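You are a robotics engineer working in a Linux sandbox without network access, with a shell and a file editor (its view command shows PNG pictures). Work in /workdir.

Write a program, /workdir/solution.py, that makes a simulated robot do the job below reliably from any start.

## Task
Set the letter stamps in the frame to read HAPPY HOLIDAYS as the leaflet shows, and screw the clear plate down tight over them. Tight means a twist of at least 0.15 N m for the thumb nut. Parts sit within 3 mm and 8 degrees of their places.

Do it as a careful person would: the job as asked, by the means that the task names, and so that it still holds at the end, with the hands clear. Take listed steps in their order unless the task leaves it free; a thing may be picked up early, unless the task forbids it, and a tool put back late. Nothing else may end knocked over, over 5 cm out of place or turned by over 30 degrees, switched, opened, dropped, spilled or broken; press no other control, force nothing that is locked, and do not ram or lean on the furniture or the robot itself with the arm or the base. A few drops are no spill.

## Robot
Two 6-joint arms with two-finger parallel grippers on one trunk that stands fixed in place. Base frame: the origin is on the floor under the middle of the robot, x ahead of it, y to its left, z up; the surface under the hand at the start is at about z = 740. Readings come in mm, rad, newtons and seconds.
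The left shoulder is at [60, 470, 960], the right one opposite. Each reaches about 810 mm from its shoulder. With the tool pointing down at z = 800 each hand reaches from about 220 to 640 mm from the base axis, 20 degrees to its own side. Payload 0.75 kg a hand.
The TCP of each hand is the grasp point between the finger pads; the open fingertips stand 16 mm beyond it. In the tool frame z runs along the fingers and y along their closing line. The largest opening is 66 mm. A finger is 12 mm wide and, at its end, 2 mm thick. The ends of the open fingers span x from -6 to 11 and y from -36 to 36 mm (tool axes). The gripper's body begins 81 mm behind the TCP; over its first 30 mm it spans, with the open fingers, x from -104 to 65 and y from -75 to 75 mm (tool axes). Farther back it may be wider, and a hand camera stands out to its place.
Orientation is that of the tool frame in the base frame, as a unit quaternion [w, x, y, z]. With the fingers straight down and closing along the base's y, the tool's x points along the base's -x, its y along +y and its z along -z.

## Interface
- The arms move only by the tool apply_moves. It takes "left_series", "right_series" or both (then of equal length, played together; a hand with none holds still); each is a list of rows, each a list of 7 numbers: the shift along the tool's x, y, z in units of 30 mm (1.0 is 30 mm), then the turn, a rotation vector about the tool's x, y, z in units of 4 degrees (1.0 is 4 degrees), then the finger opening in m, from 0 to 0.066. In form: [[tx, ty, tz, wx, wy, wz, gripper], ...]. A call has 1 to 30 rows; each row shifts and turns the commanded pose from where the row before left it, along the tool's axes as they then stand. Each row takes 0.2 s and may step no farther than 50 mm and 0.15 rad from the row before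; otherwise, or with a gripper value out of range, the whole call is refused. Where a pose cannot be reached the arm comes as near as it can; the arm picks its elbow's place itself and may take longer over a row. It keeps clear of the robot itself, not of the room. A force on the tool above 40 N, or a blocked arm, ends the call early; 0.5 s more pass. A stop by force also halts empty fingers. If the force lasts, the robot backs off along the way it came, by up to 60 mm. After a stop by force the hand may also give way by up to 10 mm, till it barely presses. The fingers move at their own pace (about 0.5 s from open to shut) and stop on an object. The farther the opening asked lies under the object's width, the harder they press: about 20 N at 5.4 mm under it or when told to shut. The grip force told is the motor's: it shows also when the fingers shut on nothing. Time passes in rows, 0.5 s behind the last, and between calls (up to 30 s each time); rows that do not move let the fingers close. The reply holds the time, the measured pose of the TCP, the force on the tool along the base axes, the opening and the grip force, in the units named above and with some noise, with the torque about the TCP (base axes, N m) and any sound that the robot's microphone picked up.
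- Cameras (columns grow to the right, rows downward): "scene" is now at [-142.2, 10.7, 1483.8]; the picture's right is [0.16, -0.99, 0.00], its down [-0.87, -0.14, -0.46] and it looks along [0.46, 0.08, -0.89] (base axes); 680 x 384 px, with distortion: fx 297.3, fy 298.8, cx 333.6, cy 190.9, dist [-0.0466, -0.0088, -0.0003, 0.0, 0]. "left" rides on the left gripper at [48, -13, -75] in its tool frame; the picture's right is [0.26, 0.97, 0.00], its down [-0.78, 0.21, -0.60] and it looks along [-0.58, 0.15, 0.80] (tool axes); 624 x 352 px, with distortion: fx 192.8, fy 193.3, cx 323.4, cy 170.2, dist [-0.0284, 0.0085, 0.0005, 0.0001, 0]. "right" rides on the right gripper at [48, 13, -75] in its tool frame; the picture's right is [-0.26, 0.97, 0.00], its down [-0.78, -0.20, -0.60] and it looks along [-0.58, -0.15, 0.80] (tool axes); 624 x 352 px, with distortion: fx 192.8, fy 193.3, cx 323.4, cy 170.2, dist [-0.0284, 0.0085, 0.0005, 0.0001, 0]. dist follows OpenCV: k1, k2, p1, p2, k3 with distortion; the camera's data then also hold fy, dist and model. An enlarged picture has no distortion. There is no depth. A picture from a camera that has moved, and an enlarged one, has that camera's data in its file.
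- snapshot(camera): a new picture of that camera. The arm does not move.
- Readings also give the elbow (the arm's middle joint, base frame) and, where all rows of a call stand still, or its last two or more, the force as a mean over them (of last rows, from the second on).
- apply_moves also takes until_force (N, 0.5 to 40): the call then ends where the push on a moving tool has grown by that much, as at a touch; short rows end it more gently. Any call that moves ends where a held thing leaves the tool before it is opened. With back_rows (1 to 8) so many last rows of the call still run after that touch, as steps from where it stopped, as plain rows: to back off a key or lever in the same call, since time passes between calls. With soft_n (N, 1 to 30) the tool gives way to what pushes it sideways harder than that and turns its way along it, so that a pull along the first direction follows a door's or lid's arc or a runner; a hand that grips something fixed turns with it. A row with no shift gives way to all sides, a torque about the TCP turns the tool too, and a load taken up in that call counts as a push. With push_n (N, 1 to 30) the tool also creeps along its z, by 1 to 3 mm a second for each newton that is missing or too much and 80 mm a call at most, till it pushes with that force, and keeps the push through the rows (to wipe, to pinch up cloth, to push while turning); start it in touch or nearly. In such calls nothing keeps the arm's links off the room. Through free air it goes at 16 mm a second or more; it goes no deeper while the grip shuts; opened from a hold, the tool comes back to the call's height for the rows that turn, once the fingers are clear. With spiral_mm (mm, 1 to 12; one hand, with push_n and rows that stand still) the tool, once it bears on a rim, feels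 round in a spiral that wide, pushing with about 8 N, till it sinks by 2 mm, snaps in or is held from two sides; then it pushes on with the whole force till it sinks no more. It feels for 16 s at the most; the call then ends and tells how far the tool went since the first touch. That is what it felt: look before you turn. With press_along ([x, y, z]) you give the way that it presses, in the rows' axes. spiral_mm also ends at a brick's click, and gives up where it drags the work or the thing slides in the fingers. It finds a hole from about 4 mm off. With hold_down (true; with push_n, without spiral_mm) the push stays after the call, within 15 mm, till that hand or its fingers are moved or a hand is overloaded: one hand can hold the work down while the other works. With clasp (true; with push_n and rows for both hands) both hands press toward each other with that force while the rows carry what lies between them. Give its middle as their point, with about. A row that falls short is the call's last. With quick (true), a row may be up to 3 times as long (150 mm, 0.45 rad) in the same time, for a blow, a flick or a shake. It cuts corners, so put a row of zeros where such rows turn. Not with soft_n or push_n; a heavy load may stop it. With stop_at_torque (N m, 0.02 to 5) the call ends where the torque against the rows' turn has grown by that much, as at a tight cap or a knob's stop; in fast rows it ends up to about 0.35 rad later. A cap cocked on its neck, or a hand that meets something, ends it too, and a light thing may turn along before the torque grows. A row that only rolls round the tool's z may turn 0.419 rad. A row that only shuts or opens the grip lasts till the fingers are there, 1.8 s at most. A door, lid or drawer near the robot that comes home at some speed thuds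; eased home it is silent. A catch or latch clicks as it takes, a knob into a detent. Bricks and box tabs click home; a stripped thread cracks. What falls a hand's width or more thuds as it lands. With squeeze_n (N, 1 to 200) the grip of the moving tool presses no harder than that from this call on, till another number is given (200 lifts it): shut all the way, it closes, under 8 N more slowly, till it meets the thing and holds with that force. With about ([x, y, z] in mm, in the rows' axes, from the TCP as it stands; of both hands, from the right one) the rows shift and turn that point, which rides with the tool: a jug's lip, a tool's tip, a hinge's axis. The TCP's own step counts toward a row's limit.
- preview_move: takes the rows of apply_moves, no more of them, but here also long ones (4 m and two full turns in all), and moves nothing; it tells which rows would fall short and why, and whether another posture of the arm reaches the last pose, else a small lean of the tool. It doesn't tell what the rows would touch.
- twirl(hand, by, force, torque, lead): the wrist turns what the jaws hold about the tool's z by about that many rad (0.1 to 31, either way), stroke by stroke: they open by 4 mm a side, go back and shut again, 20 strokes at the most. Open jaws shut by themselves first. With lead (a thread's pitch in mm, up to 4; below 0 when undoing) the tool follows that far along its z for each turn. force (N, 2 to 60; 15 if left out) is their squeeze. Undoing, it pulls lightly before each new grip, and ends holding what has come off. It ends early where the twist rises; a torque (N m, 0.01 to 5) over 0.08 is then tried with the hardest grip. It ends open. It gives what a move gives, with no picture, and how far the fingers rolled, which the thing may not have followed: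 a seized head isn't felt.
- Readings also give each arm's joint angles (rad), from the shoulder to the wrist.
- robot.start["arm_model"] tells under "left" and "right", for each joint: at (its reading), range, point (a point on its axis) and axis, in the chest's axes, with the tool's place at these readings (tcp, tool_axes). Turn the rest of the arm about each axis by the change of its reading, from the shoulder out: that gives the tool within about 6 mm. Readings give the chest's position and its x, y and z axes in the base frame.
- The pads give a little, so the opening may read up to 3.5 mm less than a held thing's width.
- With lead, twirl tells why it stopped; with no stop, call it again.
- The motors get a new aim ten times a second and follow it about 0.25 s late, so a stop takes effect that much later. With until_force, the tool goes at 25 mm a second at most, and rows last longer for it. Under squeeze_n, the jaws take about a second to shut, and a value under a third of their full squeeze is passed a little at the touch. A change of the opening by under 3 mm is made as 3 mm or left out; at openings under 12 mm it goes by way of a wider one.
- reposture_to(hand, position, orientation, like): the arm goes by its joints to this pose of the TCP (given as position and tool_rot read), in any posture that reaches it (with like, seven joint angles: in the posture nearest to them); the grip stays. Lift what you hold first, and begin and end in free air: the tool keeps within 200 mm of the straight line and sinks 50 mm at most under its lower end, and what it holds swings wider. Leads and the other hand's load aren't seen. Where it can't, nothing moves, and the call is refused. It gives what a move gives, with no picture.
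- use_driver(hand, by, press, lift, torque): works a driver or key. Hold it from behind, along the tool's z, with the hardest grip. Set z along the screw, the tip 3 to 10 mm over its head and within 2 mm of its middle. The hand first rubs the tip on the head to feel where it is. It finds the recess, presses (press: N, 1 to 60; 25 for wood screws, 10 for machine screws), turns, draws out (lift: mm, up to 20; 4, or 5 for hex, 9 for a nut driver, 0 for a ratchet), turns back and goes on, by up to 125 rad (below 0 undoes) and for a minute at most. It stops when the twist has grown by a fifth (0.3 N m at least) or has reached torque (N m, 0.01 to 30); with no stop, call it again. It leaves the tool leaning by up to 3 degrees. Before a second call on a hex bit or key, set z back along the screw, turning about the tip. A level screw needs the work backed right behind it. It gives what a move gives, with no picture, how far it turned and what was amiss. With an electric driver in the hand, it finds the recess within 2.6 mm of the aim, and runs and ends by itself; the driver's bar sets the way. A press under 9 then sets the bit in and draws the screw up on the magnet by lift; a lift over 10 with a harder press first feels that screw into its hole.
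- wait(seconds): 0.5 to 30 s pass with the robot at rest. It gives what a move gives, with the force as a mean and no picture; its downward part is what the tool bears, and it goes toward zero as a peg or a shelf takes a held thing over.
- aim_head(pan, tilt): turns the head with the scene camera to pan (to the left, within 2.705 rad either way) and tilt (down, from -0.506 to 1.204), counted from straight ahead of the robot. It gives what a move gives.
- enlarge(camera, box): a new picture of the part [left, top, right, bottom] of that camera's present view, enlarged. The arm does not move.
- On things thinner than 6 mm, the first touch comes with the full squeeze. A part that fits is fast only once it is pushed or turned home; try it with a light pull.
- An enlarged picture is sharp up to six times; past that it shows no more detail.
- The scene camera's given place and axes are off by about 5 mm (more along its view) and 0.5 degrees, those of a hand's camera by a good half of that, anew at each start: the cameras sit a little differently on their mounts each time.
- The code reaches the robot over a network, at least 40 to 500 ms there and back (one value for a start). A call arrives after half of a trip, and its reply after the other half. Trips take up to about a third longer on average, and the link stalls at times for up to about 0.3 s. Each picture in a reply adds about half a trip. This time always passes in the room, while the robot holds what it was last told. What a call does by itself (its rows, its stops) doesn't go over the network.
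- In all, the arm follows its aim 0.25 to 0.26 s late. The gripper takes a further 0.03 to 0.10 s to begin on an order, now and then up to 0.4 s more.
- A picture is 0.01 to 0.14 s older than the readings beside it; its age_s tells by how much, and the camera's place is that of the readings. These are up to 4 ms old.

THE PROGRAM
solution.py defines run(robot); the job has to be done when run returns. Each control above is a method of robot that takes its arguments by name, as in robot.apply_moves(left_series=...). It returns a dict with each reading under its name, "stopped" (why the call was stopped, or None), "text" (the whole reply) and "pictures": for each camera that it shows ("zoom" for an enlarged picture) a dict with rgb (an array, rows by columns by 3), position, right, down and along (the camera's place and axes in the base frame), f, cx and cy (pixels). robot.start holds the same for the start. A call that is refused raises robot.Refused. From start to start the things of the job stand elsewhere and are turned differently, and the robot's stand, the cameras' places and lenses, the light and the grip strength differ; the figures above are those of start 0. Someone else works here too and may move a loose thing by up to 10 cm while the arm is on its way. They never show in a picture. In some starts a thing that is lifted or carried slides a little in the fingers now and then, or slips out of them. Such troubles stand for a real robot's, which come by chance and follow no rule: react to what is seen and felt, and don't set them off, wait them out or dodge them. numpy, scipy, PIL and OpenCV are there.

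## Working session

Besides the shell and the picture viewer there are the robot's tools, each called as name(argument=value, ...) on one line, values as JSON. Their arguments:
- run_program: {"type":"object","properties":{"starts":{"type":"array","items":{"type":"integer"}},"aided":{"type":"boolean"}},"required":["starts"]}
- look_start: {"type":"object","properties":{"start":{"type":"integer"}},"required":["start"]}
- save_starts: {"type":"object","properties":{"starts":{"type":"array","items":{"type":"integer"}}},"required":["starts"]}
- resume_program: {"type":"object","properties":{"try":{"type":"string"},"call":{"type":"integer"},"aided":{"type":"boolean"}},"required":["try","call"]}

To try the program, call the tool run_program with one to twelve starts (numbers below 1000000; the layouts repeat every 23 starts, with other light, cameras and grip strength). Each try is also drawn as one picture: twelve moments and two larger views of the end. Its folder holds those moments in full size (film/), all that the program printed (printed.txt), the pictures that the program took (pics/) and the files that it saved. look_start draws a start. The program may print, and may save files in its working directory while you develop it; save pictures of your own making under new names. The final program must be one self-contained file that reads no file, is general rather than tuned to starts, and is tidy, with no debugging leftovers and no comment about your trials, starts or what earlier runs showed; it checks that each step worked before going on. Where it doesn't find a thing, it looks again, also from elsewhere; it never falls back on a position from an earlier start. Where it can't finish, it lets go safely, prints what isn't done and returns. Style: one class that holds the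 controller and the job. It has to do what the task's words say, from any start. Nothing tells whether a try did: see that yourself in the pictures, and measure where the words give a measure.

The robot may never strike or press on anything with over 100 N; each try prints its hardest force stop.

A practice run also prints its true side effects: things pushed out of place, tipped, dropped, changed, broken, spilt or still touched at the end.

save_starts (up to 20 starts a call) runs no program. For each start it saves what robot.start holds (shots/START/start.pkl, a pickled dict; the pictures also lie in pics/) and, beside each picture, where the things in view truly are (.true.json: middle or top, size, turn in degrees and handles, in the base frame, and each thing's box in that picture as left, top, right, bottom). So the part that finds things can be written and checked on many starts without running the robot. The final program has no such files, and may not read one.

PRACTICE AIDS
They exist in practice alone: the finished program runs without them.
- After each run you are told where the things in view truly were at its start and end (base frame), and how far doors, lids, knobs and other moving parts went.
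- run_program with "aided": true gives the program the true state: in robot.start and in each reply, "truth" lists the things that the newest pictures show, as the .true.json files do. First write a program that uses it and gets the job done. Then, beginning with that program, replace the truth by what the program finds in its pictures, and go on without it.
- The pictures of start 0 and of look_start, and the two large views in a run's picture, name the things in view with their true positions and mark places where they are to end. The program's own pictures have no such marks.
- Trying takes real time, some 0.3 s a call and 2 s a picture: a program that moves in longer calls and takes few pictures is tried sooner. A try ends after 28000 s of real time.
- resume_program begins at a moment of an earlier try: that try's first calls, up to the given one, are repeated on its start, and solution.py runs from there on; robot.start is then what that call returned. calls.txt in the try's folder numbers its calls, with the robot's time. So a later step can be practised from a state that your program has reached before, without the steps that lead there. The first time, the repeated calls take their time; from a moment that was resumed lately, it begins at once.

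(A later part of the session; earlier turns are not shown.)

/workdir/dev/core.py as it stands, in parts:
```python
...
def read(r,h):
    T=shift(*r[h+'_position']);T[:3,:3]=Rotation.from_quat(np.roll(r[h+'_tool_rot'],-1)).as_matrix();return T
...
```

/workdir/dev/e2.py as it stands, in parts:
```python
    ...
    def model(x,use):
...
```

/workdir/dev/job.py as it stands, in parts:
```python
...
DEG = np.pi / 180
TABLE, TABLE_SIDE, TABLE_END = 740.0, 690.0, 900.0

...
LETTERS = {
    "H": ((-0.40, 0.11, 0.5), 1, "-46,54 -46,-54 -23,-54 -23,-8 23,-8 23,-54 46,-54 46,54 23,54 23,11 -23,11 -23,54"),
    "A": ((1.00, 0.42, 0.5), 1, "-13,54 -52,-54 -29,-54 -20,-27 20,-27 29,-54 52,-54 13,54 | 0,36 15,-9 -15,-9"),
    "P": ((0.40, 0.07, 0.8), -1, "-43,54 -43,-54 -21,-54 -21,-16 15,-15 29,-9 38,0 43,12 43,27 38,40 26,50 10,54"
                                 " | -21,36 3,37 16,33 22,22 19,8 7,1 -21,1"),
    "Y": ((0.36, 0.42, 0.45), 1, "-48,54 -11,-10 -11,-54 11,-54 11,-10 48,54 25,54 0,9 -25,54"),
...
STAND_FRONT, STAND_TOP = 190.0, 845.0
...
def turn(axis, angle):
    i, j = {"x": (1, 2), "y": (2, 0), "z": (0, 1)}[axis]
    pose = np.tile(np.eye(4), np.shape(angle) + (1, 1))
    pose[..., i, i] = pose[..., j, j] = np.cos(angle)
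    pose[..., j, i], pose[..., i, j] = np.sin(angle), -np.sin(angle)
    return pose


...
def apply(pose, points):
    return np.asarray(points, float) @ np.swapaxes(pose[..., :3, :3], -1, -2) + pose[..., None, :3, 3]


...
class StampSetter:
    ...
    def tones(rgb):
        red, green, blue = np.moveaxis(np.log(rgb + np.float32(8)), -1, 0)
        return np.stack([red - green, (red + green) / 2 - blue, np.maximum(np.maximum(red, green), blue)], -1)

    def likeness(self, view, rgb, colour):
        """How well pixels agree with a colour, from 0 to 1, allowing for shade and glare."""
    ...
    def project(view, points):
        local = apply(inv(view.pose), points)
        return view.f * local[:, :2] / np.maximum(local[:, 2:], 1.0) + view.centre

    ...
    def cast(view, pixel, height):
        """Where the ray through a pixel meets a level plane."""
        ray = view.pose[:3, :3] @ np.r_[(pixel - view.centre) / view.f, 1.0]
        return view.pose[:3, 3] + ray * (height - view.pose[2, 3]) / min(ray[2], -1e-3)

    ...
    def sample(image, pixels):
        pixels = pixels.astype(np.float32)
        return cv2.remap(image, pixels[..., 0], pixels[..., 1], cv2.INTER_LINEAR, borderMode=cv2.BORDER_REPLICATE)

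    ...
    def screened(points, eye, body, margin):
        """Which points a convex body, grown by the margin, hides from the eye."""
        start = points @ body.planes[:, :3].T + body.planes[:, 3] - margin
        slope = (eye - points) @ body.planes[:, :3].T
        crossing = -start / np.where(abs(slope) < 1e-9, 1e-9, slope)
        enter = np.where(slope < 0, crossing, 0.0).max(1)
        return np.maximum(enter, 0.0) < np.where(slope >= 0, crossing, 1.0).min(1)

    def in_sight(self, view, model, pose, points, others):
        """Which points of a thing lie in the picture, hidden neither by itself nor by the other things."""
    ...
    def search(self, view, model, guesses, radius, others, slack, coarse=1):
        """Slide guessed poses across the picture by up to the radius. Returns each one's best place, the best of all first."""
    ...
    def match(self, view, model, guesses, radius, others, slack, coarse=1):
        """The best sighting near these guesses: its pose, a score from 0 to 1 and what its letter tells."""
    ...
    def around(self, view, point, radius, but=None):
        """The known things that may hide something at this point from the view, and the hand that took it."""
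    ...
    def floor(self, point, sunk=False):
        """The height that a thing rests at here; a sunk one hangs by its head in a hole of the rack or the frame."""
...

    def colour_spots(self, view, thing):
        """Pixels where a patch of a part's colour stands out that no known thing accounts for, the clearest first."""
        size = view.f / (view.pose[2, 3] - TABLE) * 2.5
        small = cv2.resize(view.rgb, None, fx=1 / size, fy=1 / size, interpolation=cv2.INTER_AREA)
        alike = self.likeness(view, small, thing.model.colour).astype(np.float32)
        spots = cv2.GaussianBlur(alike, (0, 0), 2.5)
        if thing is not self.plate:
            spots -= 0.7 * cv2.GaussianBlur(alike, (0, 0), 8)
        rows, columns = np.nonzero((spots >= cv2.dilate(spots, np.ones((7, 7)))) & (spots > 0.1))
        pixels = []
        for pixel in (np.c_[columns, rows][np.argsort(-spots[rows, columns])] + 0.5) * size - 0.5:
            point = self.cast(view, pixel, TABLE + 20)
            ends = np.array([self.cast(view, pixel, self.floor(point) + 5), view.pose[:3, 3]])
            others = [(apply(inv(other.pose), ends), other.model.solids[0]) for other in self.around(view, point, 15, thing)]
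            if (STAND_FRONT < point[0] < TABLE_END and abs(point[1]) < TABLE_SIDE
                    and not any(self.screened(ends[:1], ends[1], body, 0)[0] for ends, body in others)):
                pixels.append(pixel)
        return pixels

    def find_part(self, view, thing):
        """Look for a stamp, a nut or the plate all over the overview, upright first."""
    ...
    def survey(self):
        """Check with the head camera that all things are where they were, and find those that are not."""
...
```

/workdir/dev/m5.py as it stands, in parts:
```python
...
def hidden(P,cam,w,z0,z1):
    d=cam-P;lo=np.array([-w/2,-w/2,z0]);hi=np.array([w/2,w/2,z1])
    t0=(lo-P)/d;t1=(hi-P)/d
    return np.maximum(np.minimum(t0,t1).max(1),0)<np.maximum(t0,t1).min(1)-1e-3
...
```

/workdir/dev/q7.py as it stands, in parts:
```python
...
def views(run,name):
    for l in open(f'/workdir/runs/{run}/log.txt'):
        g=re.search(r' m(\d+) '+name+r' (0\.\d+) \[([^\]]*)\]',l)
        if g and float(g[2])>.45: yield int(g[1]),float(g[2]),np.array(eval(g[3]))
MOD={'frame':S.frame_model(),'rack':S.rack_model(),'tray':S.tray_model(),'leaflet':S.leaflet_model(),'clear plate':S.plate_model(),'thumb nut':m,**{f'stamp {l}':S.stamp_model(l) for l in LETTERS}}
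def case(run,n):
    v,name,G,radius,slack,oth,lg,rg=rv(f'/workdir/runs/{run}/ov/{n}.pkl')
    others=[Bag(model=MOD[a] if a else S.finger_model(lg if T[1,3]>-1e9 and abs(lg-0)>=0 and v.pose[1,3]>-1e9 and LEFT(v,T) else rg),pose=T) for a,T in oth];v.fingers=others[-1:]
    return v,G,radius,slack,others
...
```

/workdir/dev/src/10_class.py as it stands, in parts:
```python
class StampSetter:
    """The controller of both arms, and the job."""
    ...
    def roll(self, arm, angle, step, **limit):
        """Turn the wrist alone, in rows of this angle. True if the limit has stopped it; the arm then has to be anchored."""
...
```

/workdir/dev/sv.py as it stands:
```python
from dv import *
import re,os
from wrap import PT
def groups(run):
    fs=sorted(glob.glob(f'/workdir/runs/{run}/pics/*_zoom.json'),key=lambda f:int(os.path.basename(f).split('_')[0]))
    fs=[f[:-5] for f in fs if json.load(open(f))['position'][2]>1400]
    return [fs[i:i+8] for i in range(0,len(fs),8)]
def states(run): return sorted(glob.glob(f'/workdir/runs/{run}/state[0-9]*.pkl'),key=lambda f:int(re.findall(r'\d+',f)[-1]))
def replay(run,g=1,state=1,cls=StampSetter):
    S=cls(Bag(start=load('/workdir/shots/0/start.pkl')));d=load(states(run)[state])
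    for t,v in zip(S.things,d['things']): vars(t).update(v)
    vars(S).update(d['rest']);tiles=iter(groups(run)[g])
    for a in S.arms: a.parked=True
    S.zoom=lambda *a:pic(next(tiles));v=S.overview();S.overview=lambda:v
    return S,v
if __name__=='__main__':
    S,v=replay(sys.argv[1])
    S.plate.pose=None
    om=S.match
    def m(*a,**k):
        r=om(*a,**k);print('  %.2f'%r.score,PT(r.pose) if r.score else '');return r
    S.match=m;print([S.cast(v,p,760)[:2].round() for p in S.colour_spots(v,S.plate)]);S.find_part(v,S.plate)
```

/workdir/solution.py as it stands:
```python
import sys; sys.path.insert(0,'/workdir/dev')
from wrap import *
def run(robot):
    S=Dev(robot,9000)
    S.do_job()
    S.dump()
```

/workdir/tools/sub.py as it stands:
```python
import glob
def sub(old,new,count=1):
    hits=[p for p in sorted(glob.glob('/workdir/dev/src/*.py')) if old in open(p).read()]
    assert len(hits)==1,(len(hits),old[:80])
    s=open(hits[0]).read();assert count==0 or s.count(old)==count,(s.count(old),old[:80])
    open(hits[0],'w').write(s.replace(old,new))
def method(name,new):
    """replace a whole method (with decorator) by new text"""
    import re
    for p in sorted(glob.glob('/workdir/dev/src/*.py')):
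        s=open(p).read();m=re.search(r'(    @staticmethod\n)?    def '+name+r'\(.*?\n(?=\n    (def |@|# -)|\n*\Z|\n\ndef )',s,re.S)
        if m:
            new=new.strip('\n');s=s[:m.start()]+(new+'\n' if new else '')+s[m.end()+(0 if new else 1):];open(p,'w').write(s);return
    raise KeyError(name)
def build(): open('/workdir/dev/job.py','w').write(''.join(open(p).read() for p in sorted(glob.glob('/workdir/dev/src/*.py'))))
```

```bash
cd /workdir && cat > /tmp/e3.py <<'EOF'
import sys; sys.path.insert(0,'/workdir/tools')
from sub import *
method('colour_spots','''
    def colour_spots(self, view, thing):
        """Pixels where a patch of a part's colour stands out that no known thing accounts for, the likeliest first."""
        size = view.f / (view.pose[2, 3] - TABLE) * 2.5
        small = cv2.resize(view.rgb, None, fx=1 / size, fy=1 / size, interpolation=cv2.INTER_AREA)
        alike = self.likeness(view, small, thing.model.colour).astype(np.float32)
        spots = cv2.GaussianBlur(alike, (0, 0), 2.5)
        if thing is not self.plate:
            spots -= 0.7 * cv2.GaussianBlur(alike, (0, 0), 8)
        found = []
        for row, column in np.argwhere((spots >= cv2.dilate(spots, np.ones((7, 7)))) & (spots > 0.1)):
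            pixel = (np.array([column, row]) + 0.5) * size - 0.5
            point = self.cast(view, pixel, TABLE + 20)
            ends = np.array([self.cast(view, pixel, self.floor(point) + 5), view.pose[:3, 3]])
            others = [(apply(inv(other.pose), ends), other.model.solids[0]) for other in self.around(view, point, 15, thing)]
            if (STAND_FRONT < point[0] < TABLE_END and abs(point[1]) < TABLE_SIDE + 100
                    and not any(self.screened(ends[:1], ends[1], body, 0)[0] for ends, body in others)):
                found.append((spots[row, column] * (1 if abs(point[1]) < TABLE_SIDE else 0.2), pixel))
        return [pixel for _, pixel in sorted(found, key=lambda spot: -spot[0])]
''')
sub('TABLE, TABLE_SIDE, TABLE_END = 740.0, 690.0, 900.0','''# The table: its top, how far it surely reaches to each side, and its far end.
TABLE, TABLE_SIDE, TABLE_END = 740.0, 590.0, 900.0''')
build()
EOF
python3 /tmp/e3.py; grep -n TABLE_SIDE dev/job.py; cd dev; cat > sv2.py <<'EOF'
from sv import *
runs=sorted(os.path.basename(p) for p in glob.glob('/workdir/runs/03[1-3]_*'))[int(sys.argv[1])::2]
for run in runs:
    if len(states(run))<2: continue
    S,v=replay(run);old=[p.pose for p in S.parts]
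    for p in S.parts: p.pose=None
    om=S.match;L=[]
    def m(*a,**k):
        r=om(*a,**k);L.append(r.score);return r
    S.match=m;ofp=S.find_part;out=[]
    def fp(view,t):
        L.clear();ofp(view,t);k=int(np.argmax(L)) if L else -1
        if not L or max(L)<.62 or k>2 or t is S.plate: out.append(f"{t.model.name.split()[-1]}:{max(L,default=0):.2f}#{k}/{np.sort([0,0]+L)[-2]:.2f}")
    S.find_part=fp;t=time.time();S.survey()
    # table edges
    tn=S.tones(v.rgb[500:700].astype(np.float32))-v.white;ok=((norm(tn[...,:2],axis=2)<.06)&(abs(tn[...,2])<.5)).mean(0)>.5;i=np.flatnonzero(ok)
    print(run[1:],f"edges {720-i[0]/1.3:.0f} {720-i[-1]/1.3:.0f}",*out,flush=True)
EOF
(OMP_NUM_THREADS=1 python3 sv2.py 0 > /tmp/a0 2>&1 &  OMP_NUM_THREADS=1 python3 sv2.py 1 > /tmp/a1 2>&1; wait); sort /tmp/a0 /tmp/a1
```

```text
17:TABLE, TABLE_SIDE, TABLE_END = 740.0, 590.0, 900.0
849:            if (STAND_FRONT < point[0] < TABLE_END and abs(point[1]) < TABLE_SIDE + 100
851:                found.append((spots[row, column] * (1 if abs(point[1]) < TABLE_SIDE else 0.2), pixel))
31_start46 edges 720 -699 plate:0.85#0/0.00
31_start47 edges 720 -697 plate:0.72#0/0.00 H:0.61#2/0.18
31_start48 edges 720 -706 plate:0.76#0/0.00
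31_start49 edges 720 -698 plate:0.72#0/0.00
31_start50 edges 720 -698 plate:0.81#0/0.00
31_start51 edges 720 -646 plate:0.65#0/0.16
31_start52 edges 720 -697 plate:0.68#0/0.00
31_start53 edges 720 -645 plate:0.71#0/0.00
31_start54 edges 720 -698 plate:0.67#0/0.00
31_start55 edges 720 -601 plate:0.81#0/0.00
31_start56 edges 720 -705 plate:0.68#0/0.00
31_start57 edges 720 -702 plate:0.71#0/0.00 nut:0.55#21/0.44
32_start12 edges 720 -698 plate:0.66#0/0.00 L:0.62#0/0.00 A:0.61#0/0.00
32_start13 edges 720 -702 plate:0.85#0/0.00
32_start14 edges 720 -601 plate:0.64#0/0.64 H:0.78#6/0.77
32_start15 edges 643 -718 plate:0.81#0/0.00
32_start16 edges 643 -718 plate:0.68#0/0.00 L:0.57#0/0.00 D:0.59#0/0.00 A:0.56#0/0.00
32_start17 edges 720 -644 plate:0.76#0/0.00 A:0.61#1/0.60 A:0.60#0/0.00
32_start18 edges 720 -706 plate:0.63#3/0.63 P:0.52#0/0.16 L:0.57#0/0.00 A:0.57#0/0.00
32_start20 edges 720 -649 plate:0.65#0/0.00 P:0.48#0/0.24 H:0.56#3/0.56
32_start21 edges 720 -695 plate:0.73#0/0.00
32_start22 edges 720 -698 plate:0.63#0/0.36
33_start58 edges 720 -698 plate:0.60#0/0.47
33_start59 edges 720 -702 plate:0.77#0/0.00
33_start60 edges 720 -601 plate:0.65#0/0.26 H:0.83#6/0.83
33_start61 edges 642 -718 plate:0.79#0/0.00 P:0.61#0/0.03
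33_start62 edges 632 -718 plate:0.68#0/0.00
33_start63 edges 720 -645 plate:0.80#0/0.00 A:0.59#0/0.03
33_start64 edges 720 -702 plate:0.63#7/0.63
33_start65 edges 720 -648 plate:0.87#0/0.00 P:0.51#0/0.21 L:0.61#0/0.00
33_start66 edges 720 -651 plate:0.65#0/0.53 H:0.52#4/0.52
33_start67 edges 720 -688 plate:0.73#0/0.00
33_start68 edges 720 -702 plate:0.54#1/0.53
33_start74 edges 720 -646 plate:0.63#0/0.63
```

```bash
cd /workdir/dev && cat > h1.py <<'EOF'
from q7 import *
import os
H=MOD['stamp H']
def stat(v,pose,others,model=H):
    steps=(np.arange(40)-19.5)*.35
    face=np.stack([*np.meshgrid(steps,steps),np.full((40,40),7.)],-1).reshape(-1,3)
    eye=apply(inv(pose),v.pose[:3,3])[0]-[0,0,7];seen=S.in_sight(v,model,pose,face,others)
    if eye[2]<.2*norm(eye) or seen.mean()<.6: return None
    shade=S.sample(v.channels,S.project(v,apply(pose,face[seen]))[None])[0,:,0]
    old=[np.corrcoef(shade,np.rot90(model.glyph,-k).ravel()[seen])[0,1] for k in range(4)]
    new=[]
    for k in range(4):
        g=np.rot90(model.glyph,-k);A=np.stack([g,*np.gradient(g),g*0+1],-1).reshape(-1,4)[seen]
        c=np.linalg.lstsq(A,shade)[0];new.append(np.corrcoef(shade,A@c)[0,1]*np.sign(c[0]))
    return old[0]-old[2],new[0]-new[2],min(v.f*eye[2]/(eye@eye),5.)**2,new[0],new[1],old[0],old[1]
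rows=[]
for run in sorted(os.path.basename(p) for p in glob.glob('/workdir/runs/03[23]_*')):
    L=open(f'/workdir/runs/{run}/log.txt').read().split('\n')
    for i,l in enumerate(L):
        if 'SEAT stamp H True' in l:
            ms=[re.search(r' m(\d+) stamp H (0\.\d+) \[([^\]]*)\] y(\S+)',x) for x in L[:i]];ms=[g for g in ms if g][-4:]
            out=[]
            for g in ms:
                v,G,radius,slack,others=case(run,int(g[1]));a=S.match(v,H,G,radius,others,slack)
                if not a.score: continue
                b=S.match(v,H,a.pose[None]@turn('z',np.pi),2,others,slack)
                s1,s2=stat(v,a.pose,others),b.score and stat(v,b.pose,others)
                if s1 and s2: out.append(f"[{1000*s1[0]:.0f},{-1000*s2[0]:.0f}|{1000*s1[1]:.0f},{-1000*s2[1]:.0f} w{s1[2]:.0f}]");rows.append((s1,s2))
            print(run[1:],*out,flush=True)
R=np.array(rows);print(R[:,0,3:].mean(0))
EOF
python3 h1.py
```

```text
32_start12 [14,15|7,7 w25] [13,11|8,8 w15] [15,13|8,8 w17] [8,7|12,12 w17]
32_start12 [16,-11|3,1 w25] [13,-2|1,-0 w10] [16,12|1,1 w11] [18,16|-2,-2 w15]
32_start13 [19,20|8,8 w25] [16,17|6,6 w16] [17,17|6,6 w16] [13,12|10,10 w18]
32_start13 [14,13|9,9 w14] [13,6|5,5 w2] [10,5|6,5 w3] [16,25|5,6 w7]
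32_start14 [27,-5|-3,-6 w25] [3,-19|9,8 w15] [5,-18|8,8 w15] [10,7|5,5 w16]
32_start14 [-21,-23|-3,-3 w14] [14,13|8,8 w14] [15,13|9,9 w15] [13,11|4,3 w16]
32_start15 [20,-13|0,-3 w25] [8,-17|7,5 w16] [8,-15|7,6 w15] [19,16|2,2 w16]
32_start15 [18,20|4,5 w25] [5,3|10,10 w15] [7,4|12,12 w15] [7,4|8,8 w17]
32_start16 [23,24|5,5 w25] [16,15|6,6 w15] [16,15|6,6 w16] [11,9|9,9 w17]
32_start16 [9,-19|7,5 w25] [7,-14|-1,-2 w16] [7,-9|0,-1 w15] [10,9|3,3 w18]
32_start17 [13,17|13,13 w25] [16,6|9,8 w9] [4,1|9,9 w10] [10,8|8,8 w14]
32_start17 [11,-12|1,-2 w14] [11,-9|1,-0 w15] [16,-5|1,-0 w16] [17,16|6,6 w17]
32_start18 [13,2|5,5 w25] [15,6|2,1 w5] [14,5|1,0 w6] [14,4|2,1 w10]
32_start18 [17,7|8,9 w25] [7,-19|10,7 w14] [7,-22|8,6 w14] [16,14|-1,-1 w17]
32_start20 [17,-7|1,-1 w25] [4,-6|2,2 w4] [6,-9|0,-0 w5] [14,14|3,3 w9]
32_start20 [10,-19|10,9 w25] [-2,-18|9,7 w14] [0,-18|8,7 w15] [12,12|6,6 w16]
32_start21 [15,-11|2,1 w25] [10,-3|1,0 w9] [16,-7|3,-0 w11] [16,13|7,7 w16]
32_start21 [10,-13|5,4 w6] [20,8|10,9 w1] [22,10|10,9 w1] [11,9|5,5 w5]
32_start22 [22,25|10,10 w25] [20,22|7,7 w15] [19,20|7,7 w15] [14,13|9,9 w17]
32_start22 [24,17|5,4 w25] [12,11|10,10 w15] [12,11|10,10 w15] [15,15|9,9 w18]
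33_start58 [13,6|3,3 w25] [9,-5|6,5 w15] [7,-6|5,5 w15] [13,12|4,4 w17]
33_start58 [16,-18|6,3 w25] [8,-15|5,4 w14] [8,-14|6,6 w16] [13,12|1,1 w17]
33_start59 [11,-26|9,6 w25] [13,-17|8,5 w15] [13,-18|8,5 w16] [10,7|5,4 w18]
33_start59 [13,12|9,9 w14] [15,7|-0,-1 w3] [15,10|1,0 w3] [19,18|-2,-2 w7]
33_start60 [22,-8|-3,-7 w25] [1,-17|8,7 w16] [-0,-17|9,8 w16] [10,8|5,5 w16]
33_start60 [11,-19|3,1 w25] [2,-15|4,4 w14] [2,-16|5,4 w15] [14,13|4,4 w16]
33_start61 [9,-3|6,6 w25] [17,-1|7,6 w15] [17,-2|7,6 w15] [16,14|7,7 w17]
33_start61 [14,-17|5,2 w25] [7,-17|5,4 w14] [9,-13|6,5 w15] [18,17|0,0 w17]
33_start62 [9,-2|4,5 w25] [15,-5|6,5 w15] [13,-7|6,4 w15] [16,15|3,3 w17]
33_start62 [11,-17|6,4 w25] [9,-13|-1,-3 w15] [7,-17|1,-1 w15] [13,12|4,3 w17]
33_start63 [15,18|14,14 w25] [14,10|11,10 w7] [15,4|11,10 w9] [5,4|9,9 w13]
33_start63 [16,15|4,4 w25] [25,16|7,5 w13] [24,1|3,1 w14] [4,2|5,5 w16]
33_start64 [14,11|4,4 w25] [15,3|5,4 w5] [11,8|3,2 w6] [13,11|6,5 w10]
33_start64 [14,2|1,1 w25] [2,-10|8,7 w16] [4,-14|8,7 w16] [18,17|1,1 w17]
33_start65 [15,17|5,6 w25] [31,28|11,10 w9] [28,29|12,12 w10] [-6,-8|9,8 w14]
33_start65 [22,17|8,7 w15] [14,7|8,7 w2] [18,6|9,8 w3] [-10,-9|5,5 w8]
33_start66 [9,-20|1,-2 w24] [8,-13|-1,-3 w4] [5,-14|-2,-3 w5] [-5,-12|-4,-4 w10]
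33_start66 [13,-24|10,6 w25] [5,-25|10,8 w14] [3,-26|9,8 w15] [13,9|4,4 w16]
33_start67 [15,-16|5,2 w25] [3,-20|10,9 w14] [5,-17|9,9 w15] [11,9|6,6 w17]
33_start67 [11,-17|6,4 w6] [20,-1|9,7 w1] [18,-3|10,7 w1] [12,9|5,4 w4]
33_start68 [19,-7|4,2 w25] [11,9|10,10 w16] [13,11|11,11 w15] [11,9|8,8 w17]
33_start68 [11,4|6,6 w25] [5,-6|1,0 w14] [8,-1|2,2 w17] [13,12|2,2 w18]
33_start74 [19,20|-0,-0 w25] [10,7|4,3 w13] [12,10|4,4 w15] [11,10|4,4 w16]
33_start74 [16,19|5,5 w24] [17,1|11,11 w4] [11,8|10,10 w5] [7,5|9,9 w10]
[0.96 0.22 0.95 0.22]
```

```bash
cd /workdir && cat > /tmp/e4.py <<'EOF'
import sys; sys.path.insert(0,'/workdir/tools')
from sub import *
method('read_letter','''
    def read_letter(self, view, model, pose, others):
        """How well the top face matches the letter in each quarter turn, and how much that counts. None if hidden.

        The letter's slopes are fitted along with it, so that a slight shift does not favour one turn over another.
        """
        steps = (np.arange(40) - 19.5) * 0.35
        face = np.stack([*np.meshgrid(steps, steps), np.full((40, 40), 7.0)], -1).reshape(-1, 3)
        eye = apply(inv(pose), view.pose[:3, 3])[0] - [0, 0, 7]
        seen = self.in_sight(view, model, pose, face, others)
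        if eye[2] < 0.2 * norm(eye) or seen.mean() < 0.6:
            return None
        shade, matches = self.sample(view.channels, self.project(view, apply(pose, face[seen]))[None])[0, :, 0], []
        for glyph in (np.rot90(model.glyph, -quarter) for quarter in range(4)):
            terms = np.stack([glyph, *np.gradient(glyph), np.ones_like(glyph)], -1).reshape(-1, 4)[seen]
            shares = np.linalg.lstsq(terms, shade, rcond=None)[0]
            matches.append(np.sign(shares[0]) * (terms @ shares).std() / (shade.std() + 1e-6))
        return np.array(matches), min(view.f * eye[2] / (eye @ eye), 5.0) ** 2
''')
build()
EOF
python3 /tmp/e4.py; cd dev; cat > h2.py <<'EOF'
from q7 import *
import os,importlib.util
sp=importlib.util.spec_from_file_location('old','/workdir/runs/030_start31/solution.py');O=importlib.util.module_from_spec(sp);sp.loader.exec_module(O);So=O.StampSetter.__new__(O.StampSetter)
rng=np.random.default_rng(0);R={}
for run in sorted(os.path.basename(p) for p in glob.glob('/workdir/runs/033_*')):
    for l in LETTERS:
        vs=[x for x in views(run,'stamp '+l) if x[1]>.65]
        for n,sc,p in vs[::3]:
            v,G,radius,slack,others=case(run,n);M=MOD['stamp '+l]
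            if len(G)>30: continue
            a=S.match(v,M,G,radius,others,slack)
            if not a.score: continue
            n1,o1=S.read_letter(v,M,a.pose,others),So.read_letter(v,M,a.pose,others)
            if n1: k=np.argmax(o1[0]);R.setdefault(l,[]).append((np.roll(o1[0],-k),np.roll(n1[0],-k)))
for l,r in R.items():
    r=np.array(r);print(l,len(r),'old',r[:,0].mean(0),'new',r[:,1].mean(0),'min margins old',(r[:,0,:1]-r[:,0,1:]).min(0),'new',(r[:,1,:1]-r[:,1,1:]).min(0))
EOF
python3 h2.py
```

```text
H 51 old [0.95 0.22 0.94 0.22] new [0.96 0.23 0.95 0.23] min margins old [0.57 0.   0.55] new [ 0.49 -0.01  0.48]
A 49 old [0.95 0.49 0.25 0.5 ] new [0.95 0.49 0.27 0.5 ] min margins old [0.35 0.54 0.21] new [0.35 0.53 0.21]
P 47 old [0.92 0.13 0.34 0.15] new [0.93 0.24 0.39 0.24] min margins old [0.65 0.34 0.55] new [0.51 0.36 0.55]
Y 54 old [0.93 0.25 0.12 0.24] new [0.93 0.31 0.14 0.31] min margins old [0.49 0.58 0.33] new [0.42 0.55 0.33]
O 42 old [0.95 0.89 0.95 0.89] new [0.96 0.9  0.96 0.9 ] min margins old [0.04 0.   0.04] new [ 0.04 -0.    0.04]
L 23 old [0.91 0.06 0.02 0.03] new [ 0.92  0.17 -0.01  0.11] min margins old [0.7  0.72 0.63] new [0.57 0.69 0.47]
I 23 old [0.87 0.09 0.86 0.09] new [0.87 0.12 0.87 0.12] min margins old [0.62 0.   0.62] new [ 0.55 -0.    0.55]
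D 24 old [0.9  0.57 0.65 0.58] new [0.91 0.58 0.72 0.59] min margins old [0.3  0.14 0.21] new [0.28 0.15 0.21]
S 23 old [0.9  0.23 0.81 0.23] new [0.9  0.24 0.86 0.24] min margins old [0.57 0.07 0.58] new [0.56 0.04 0.56]
```

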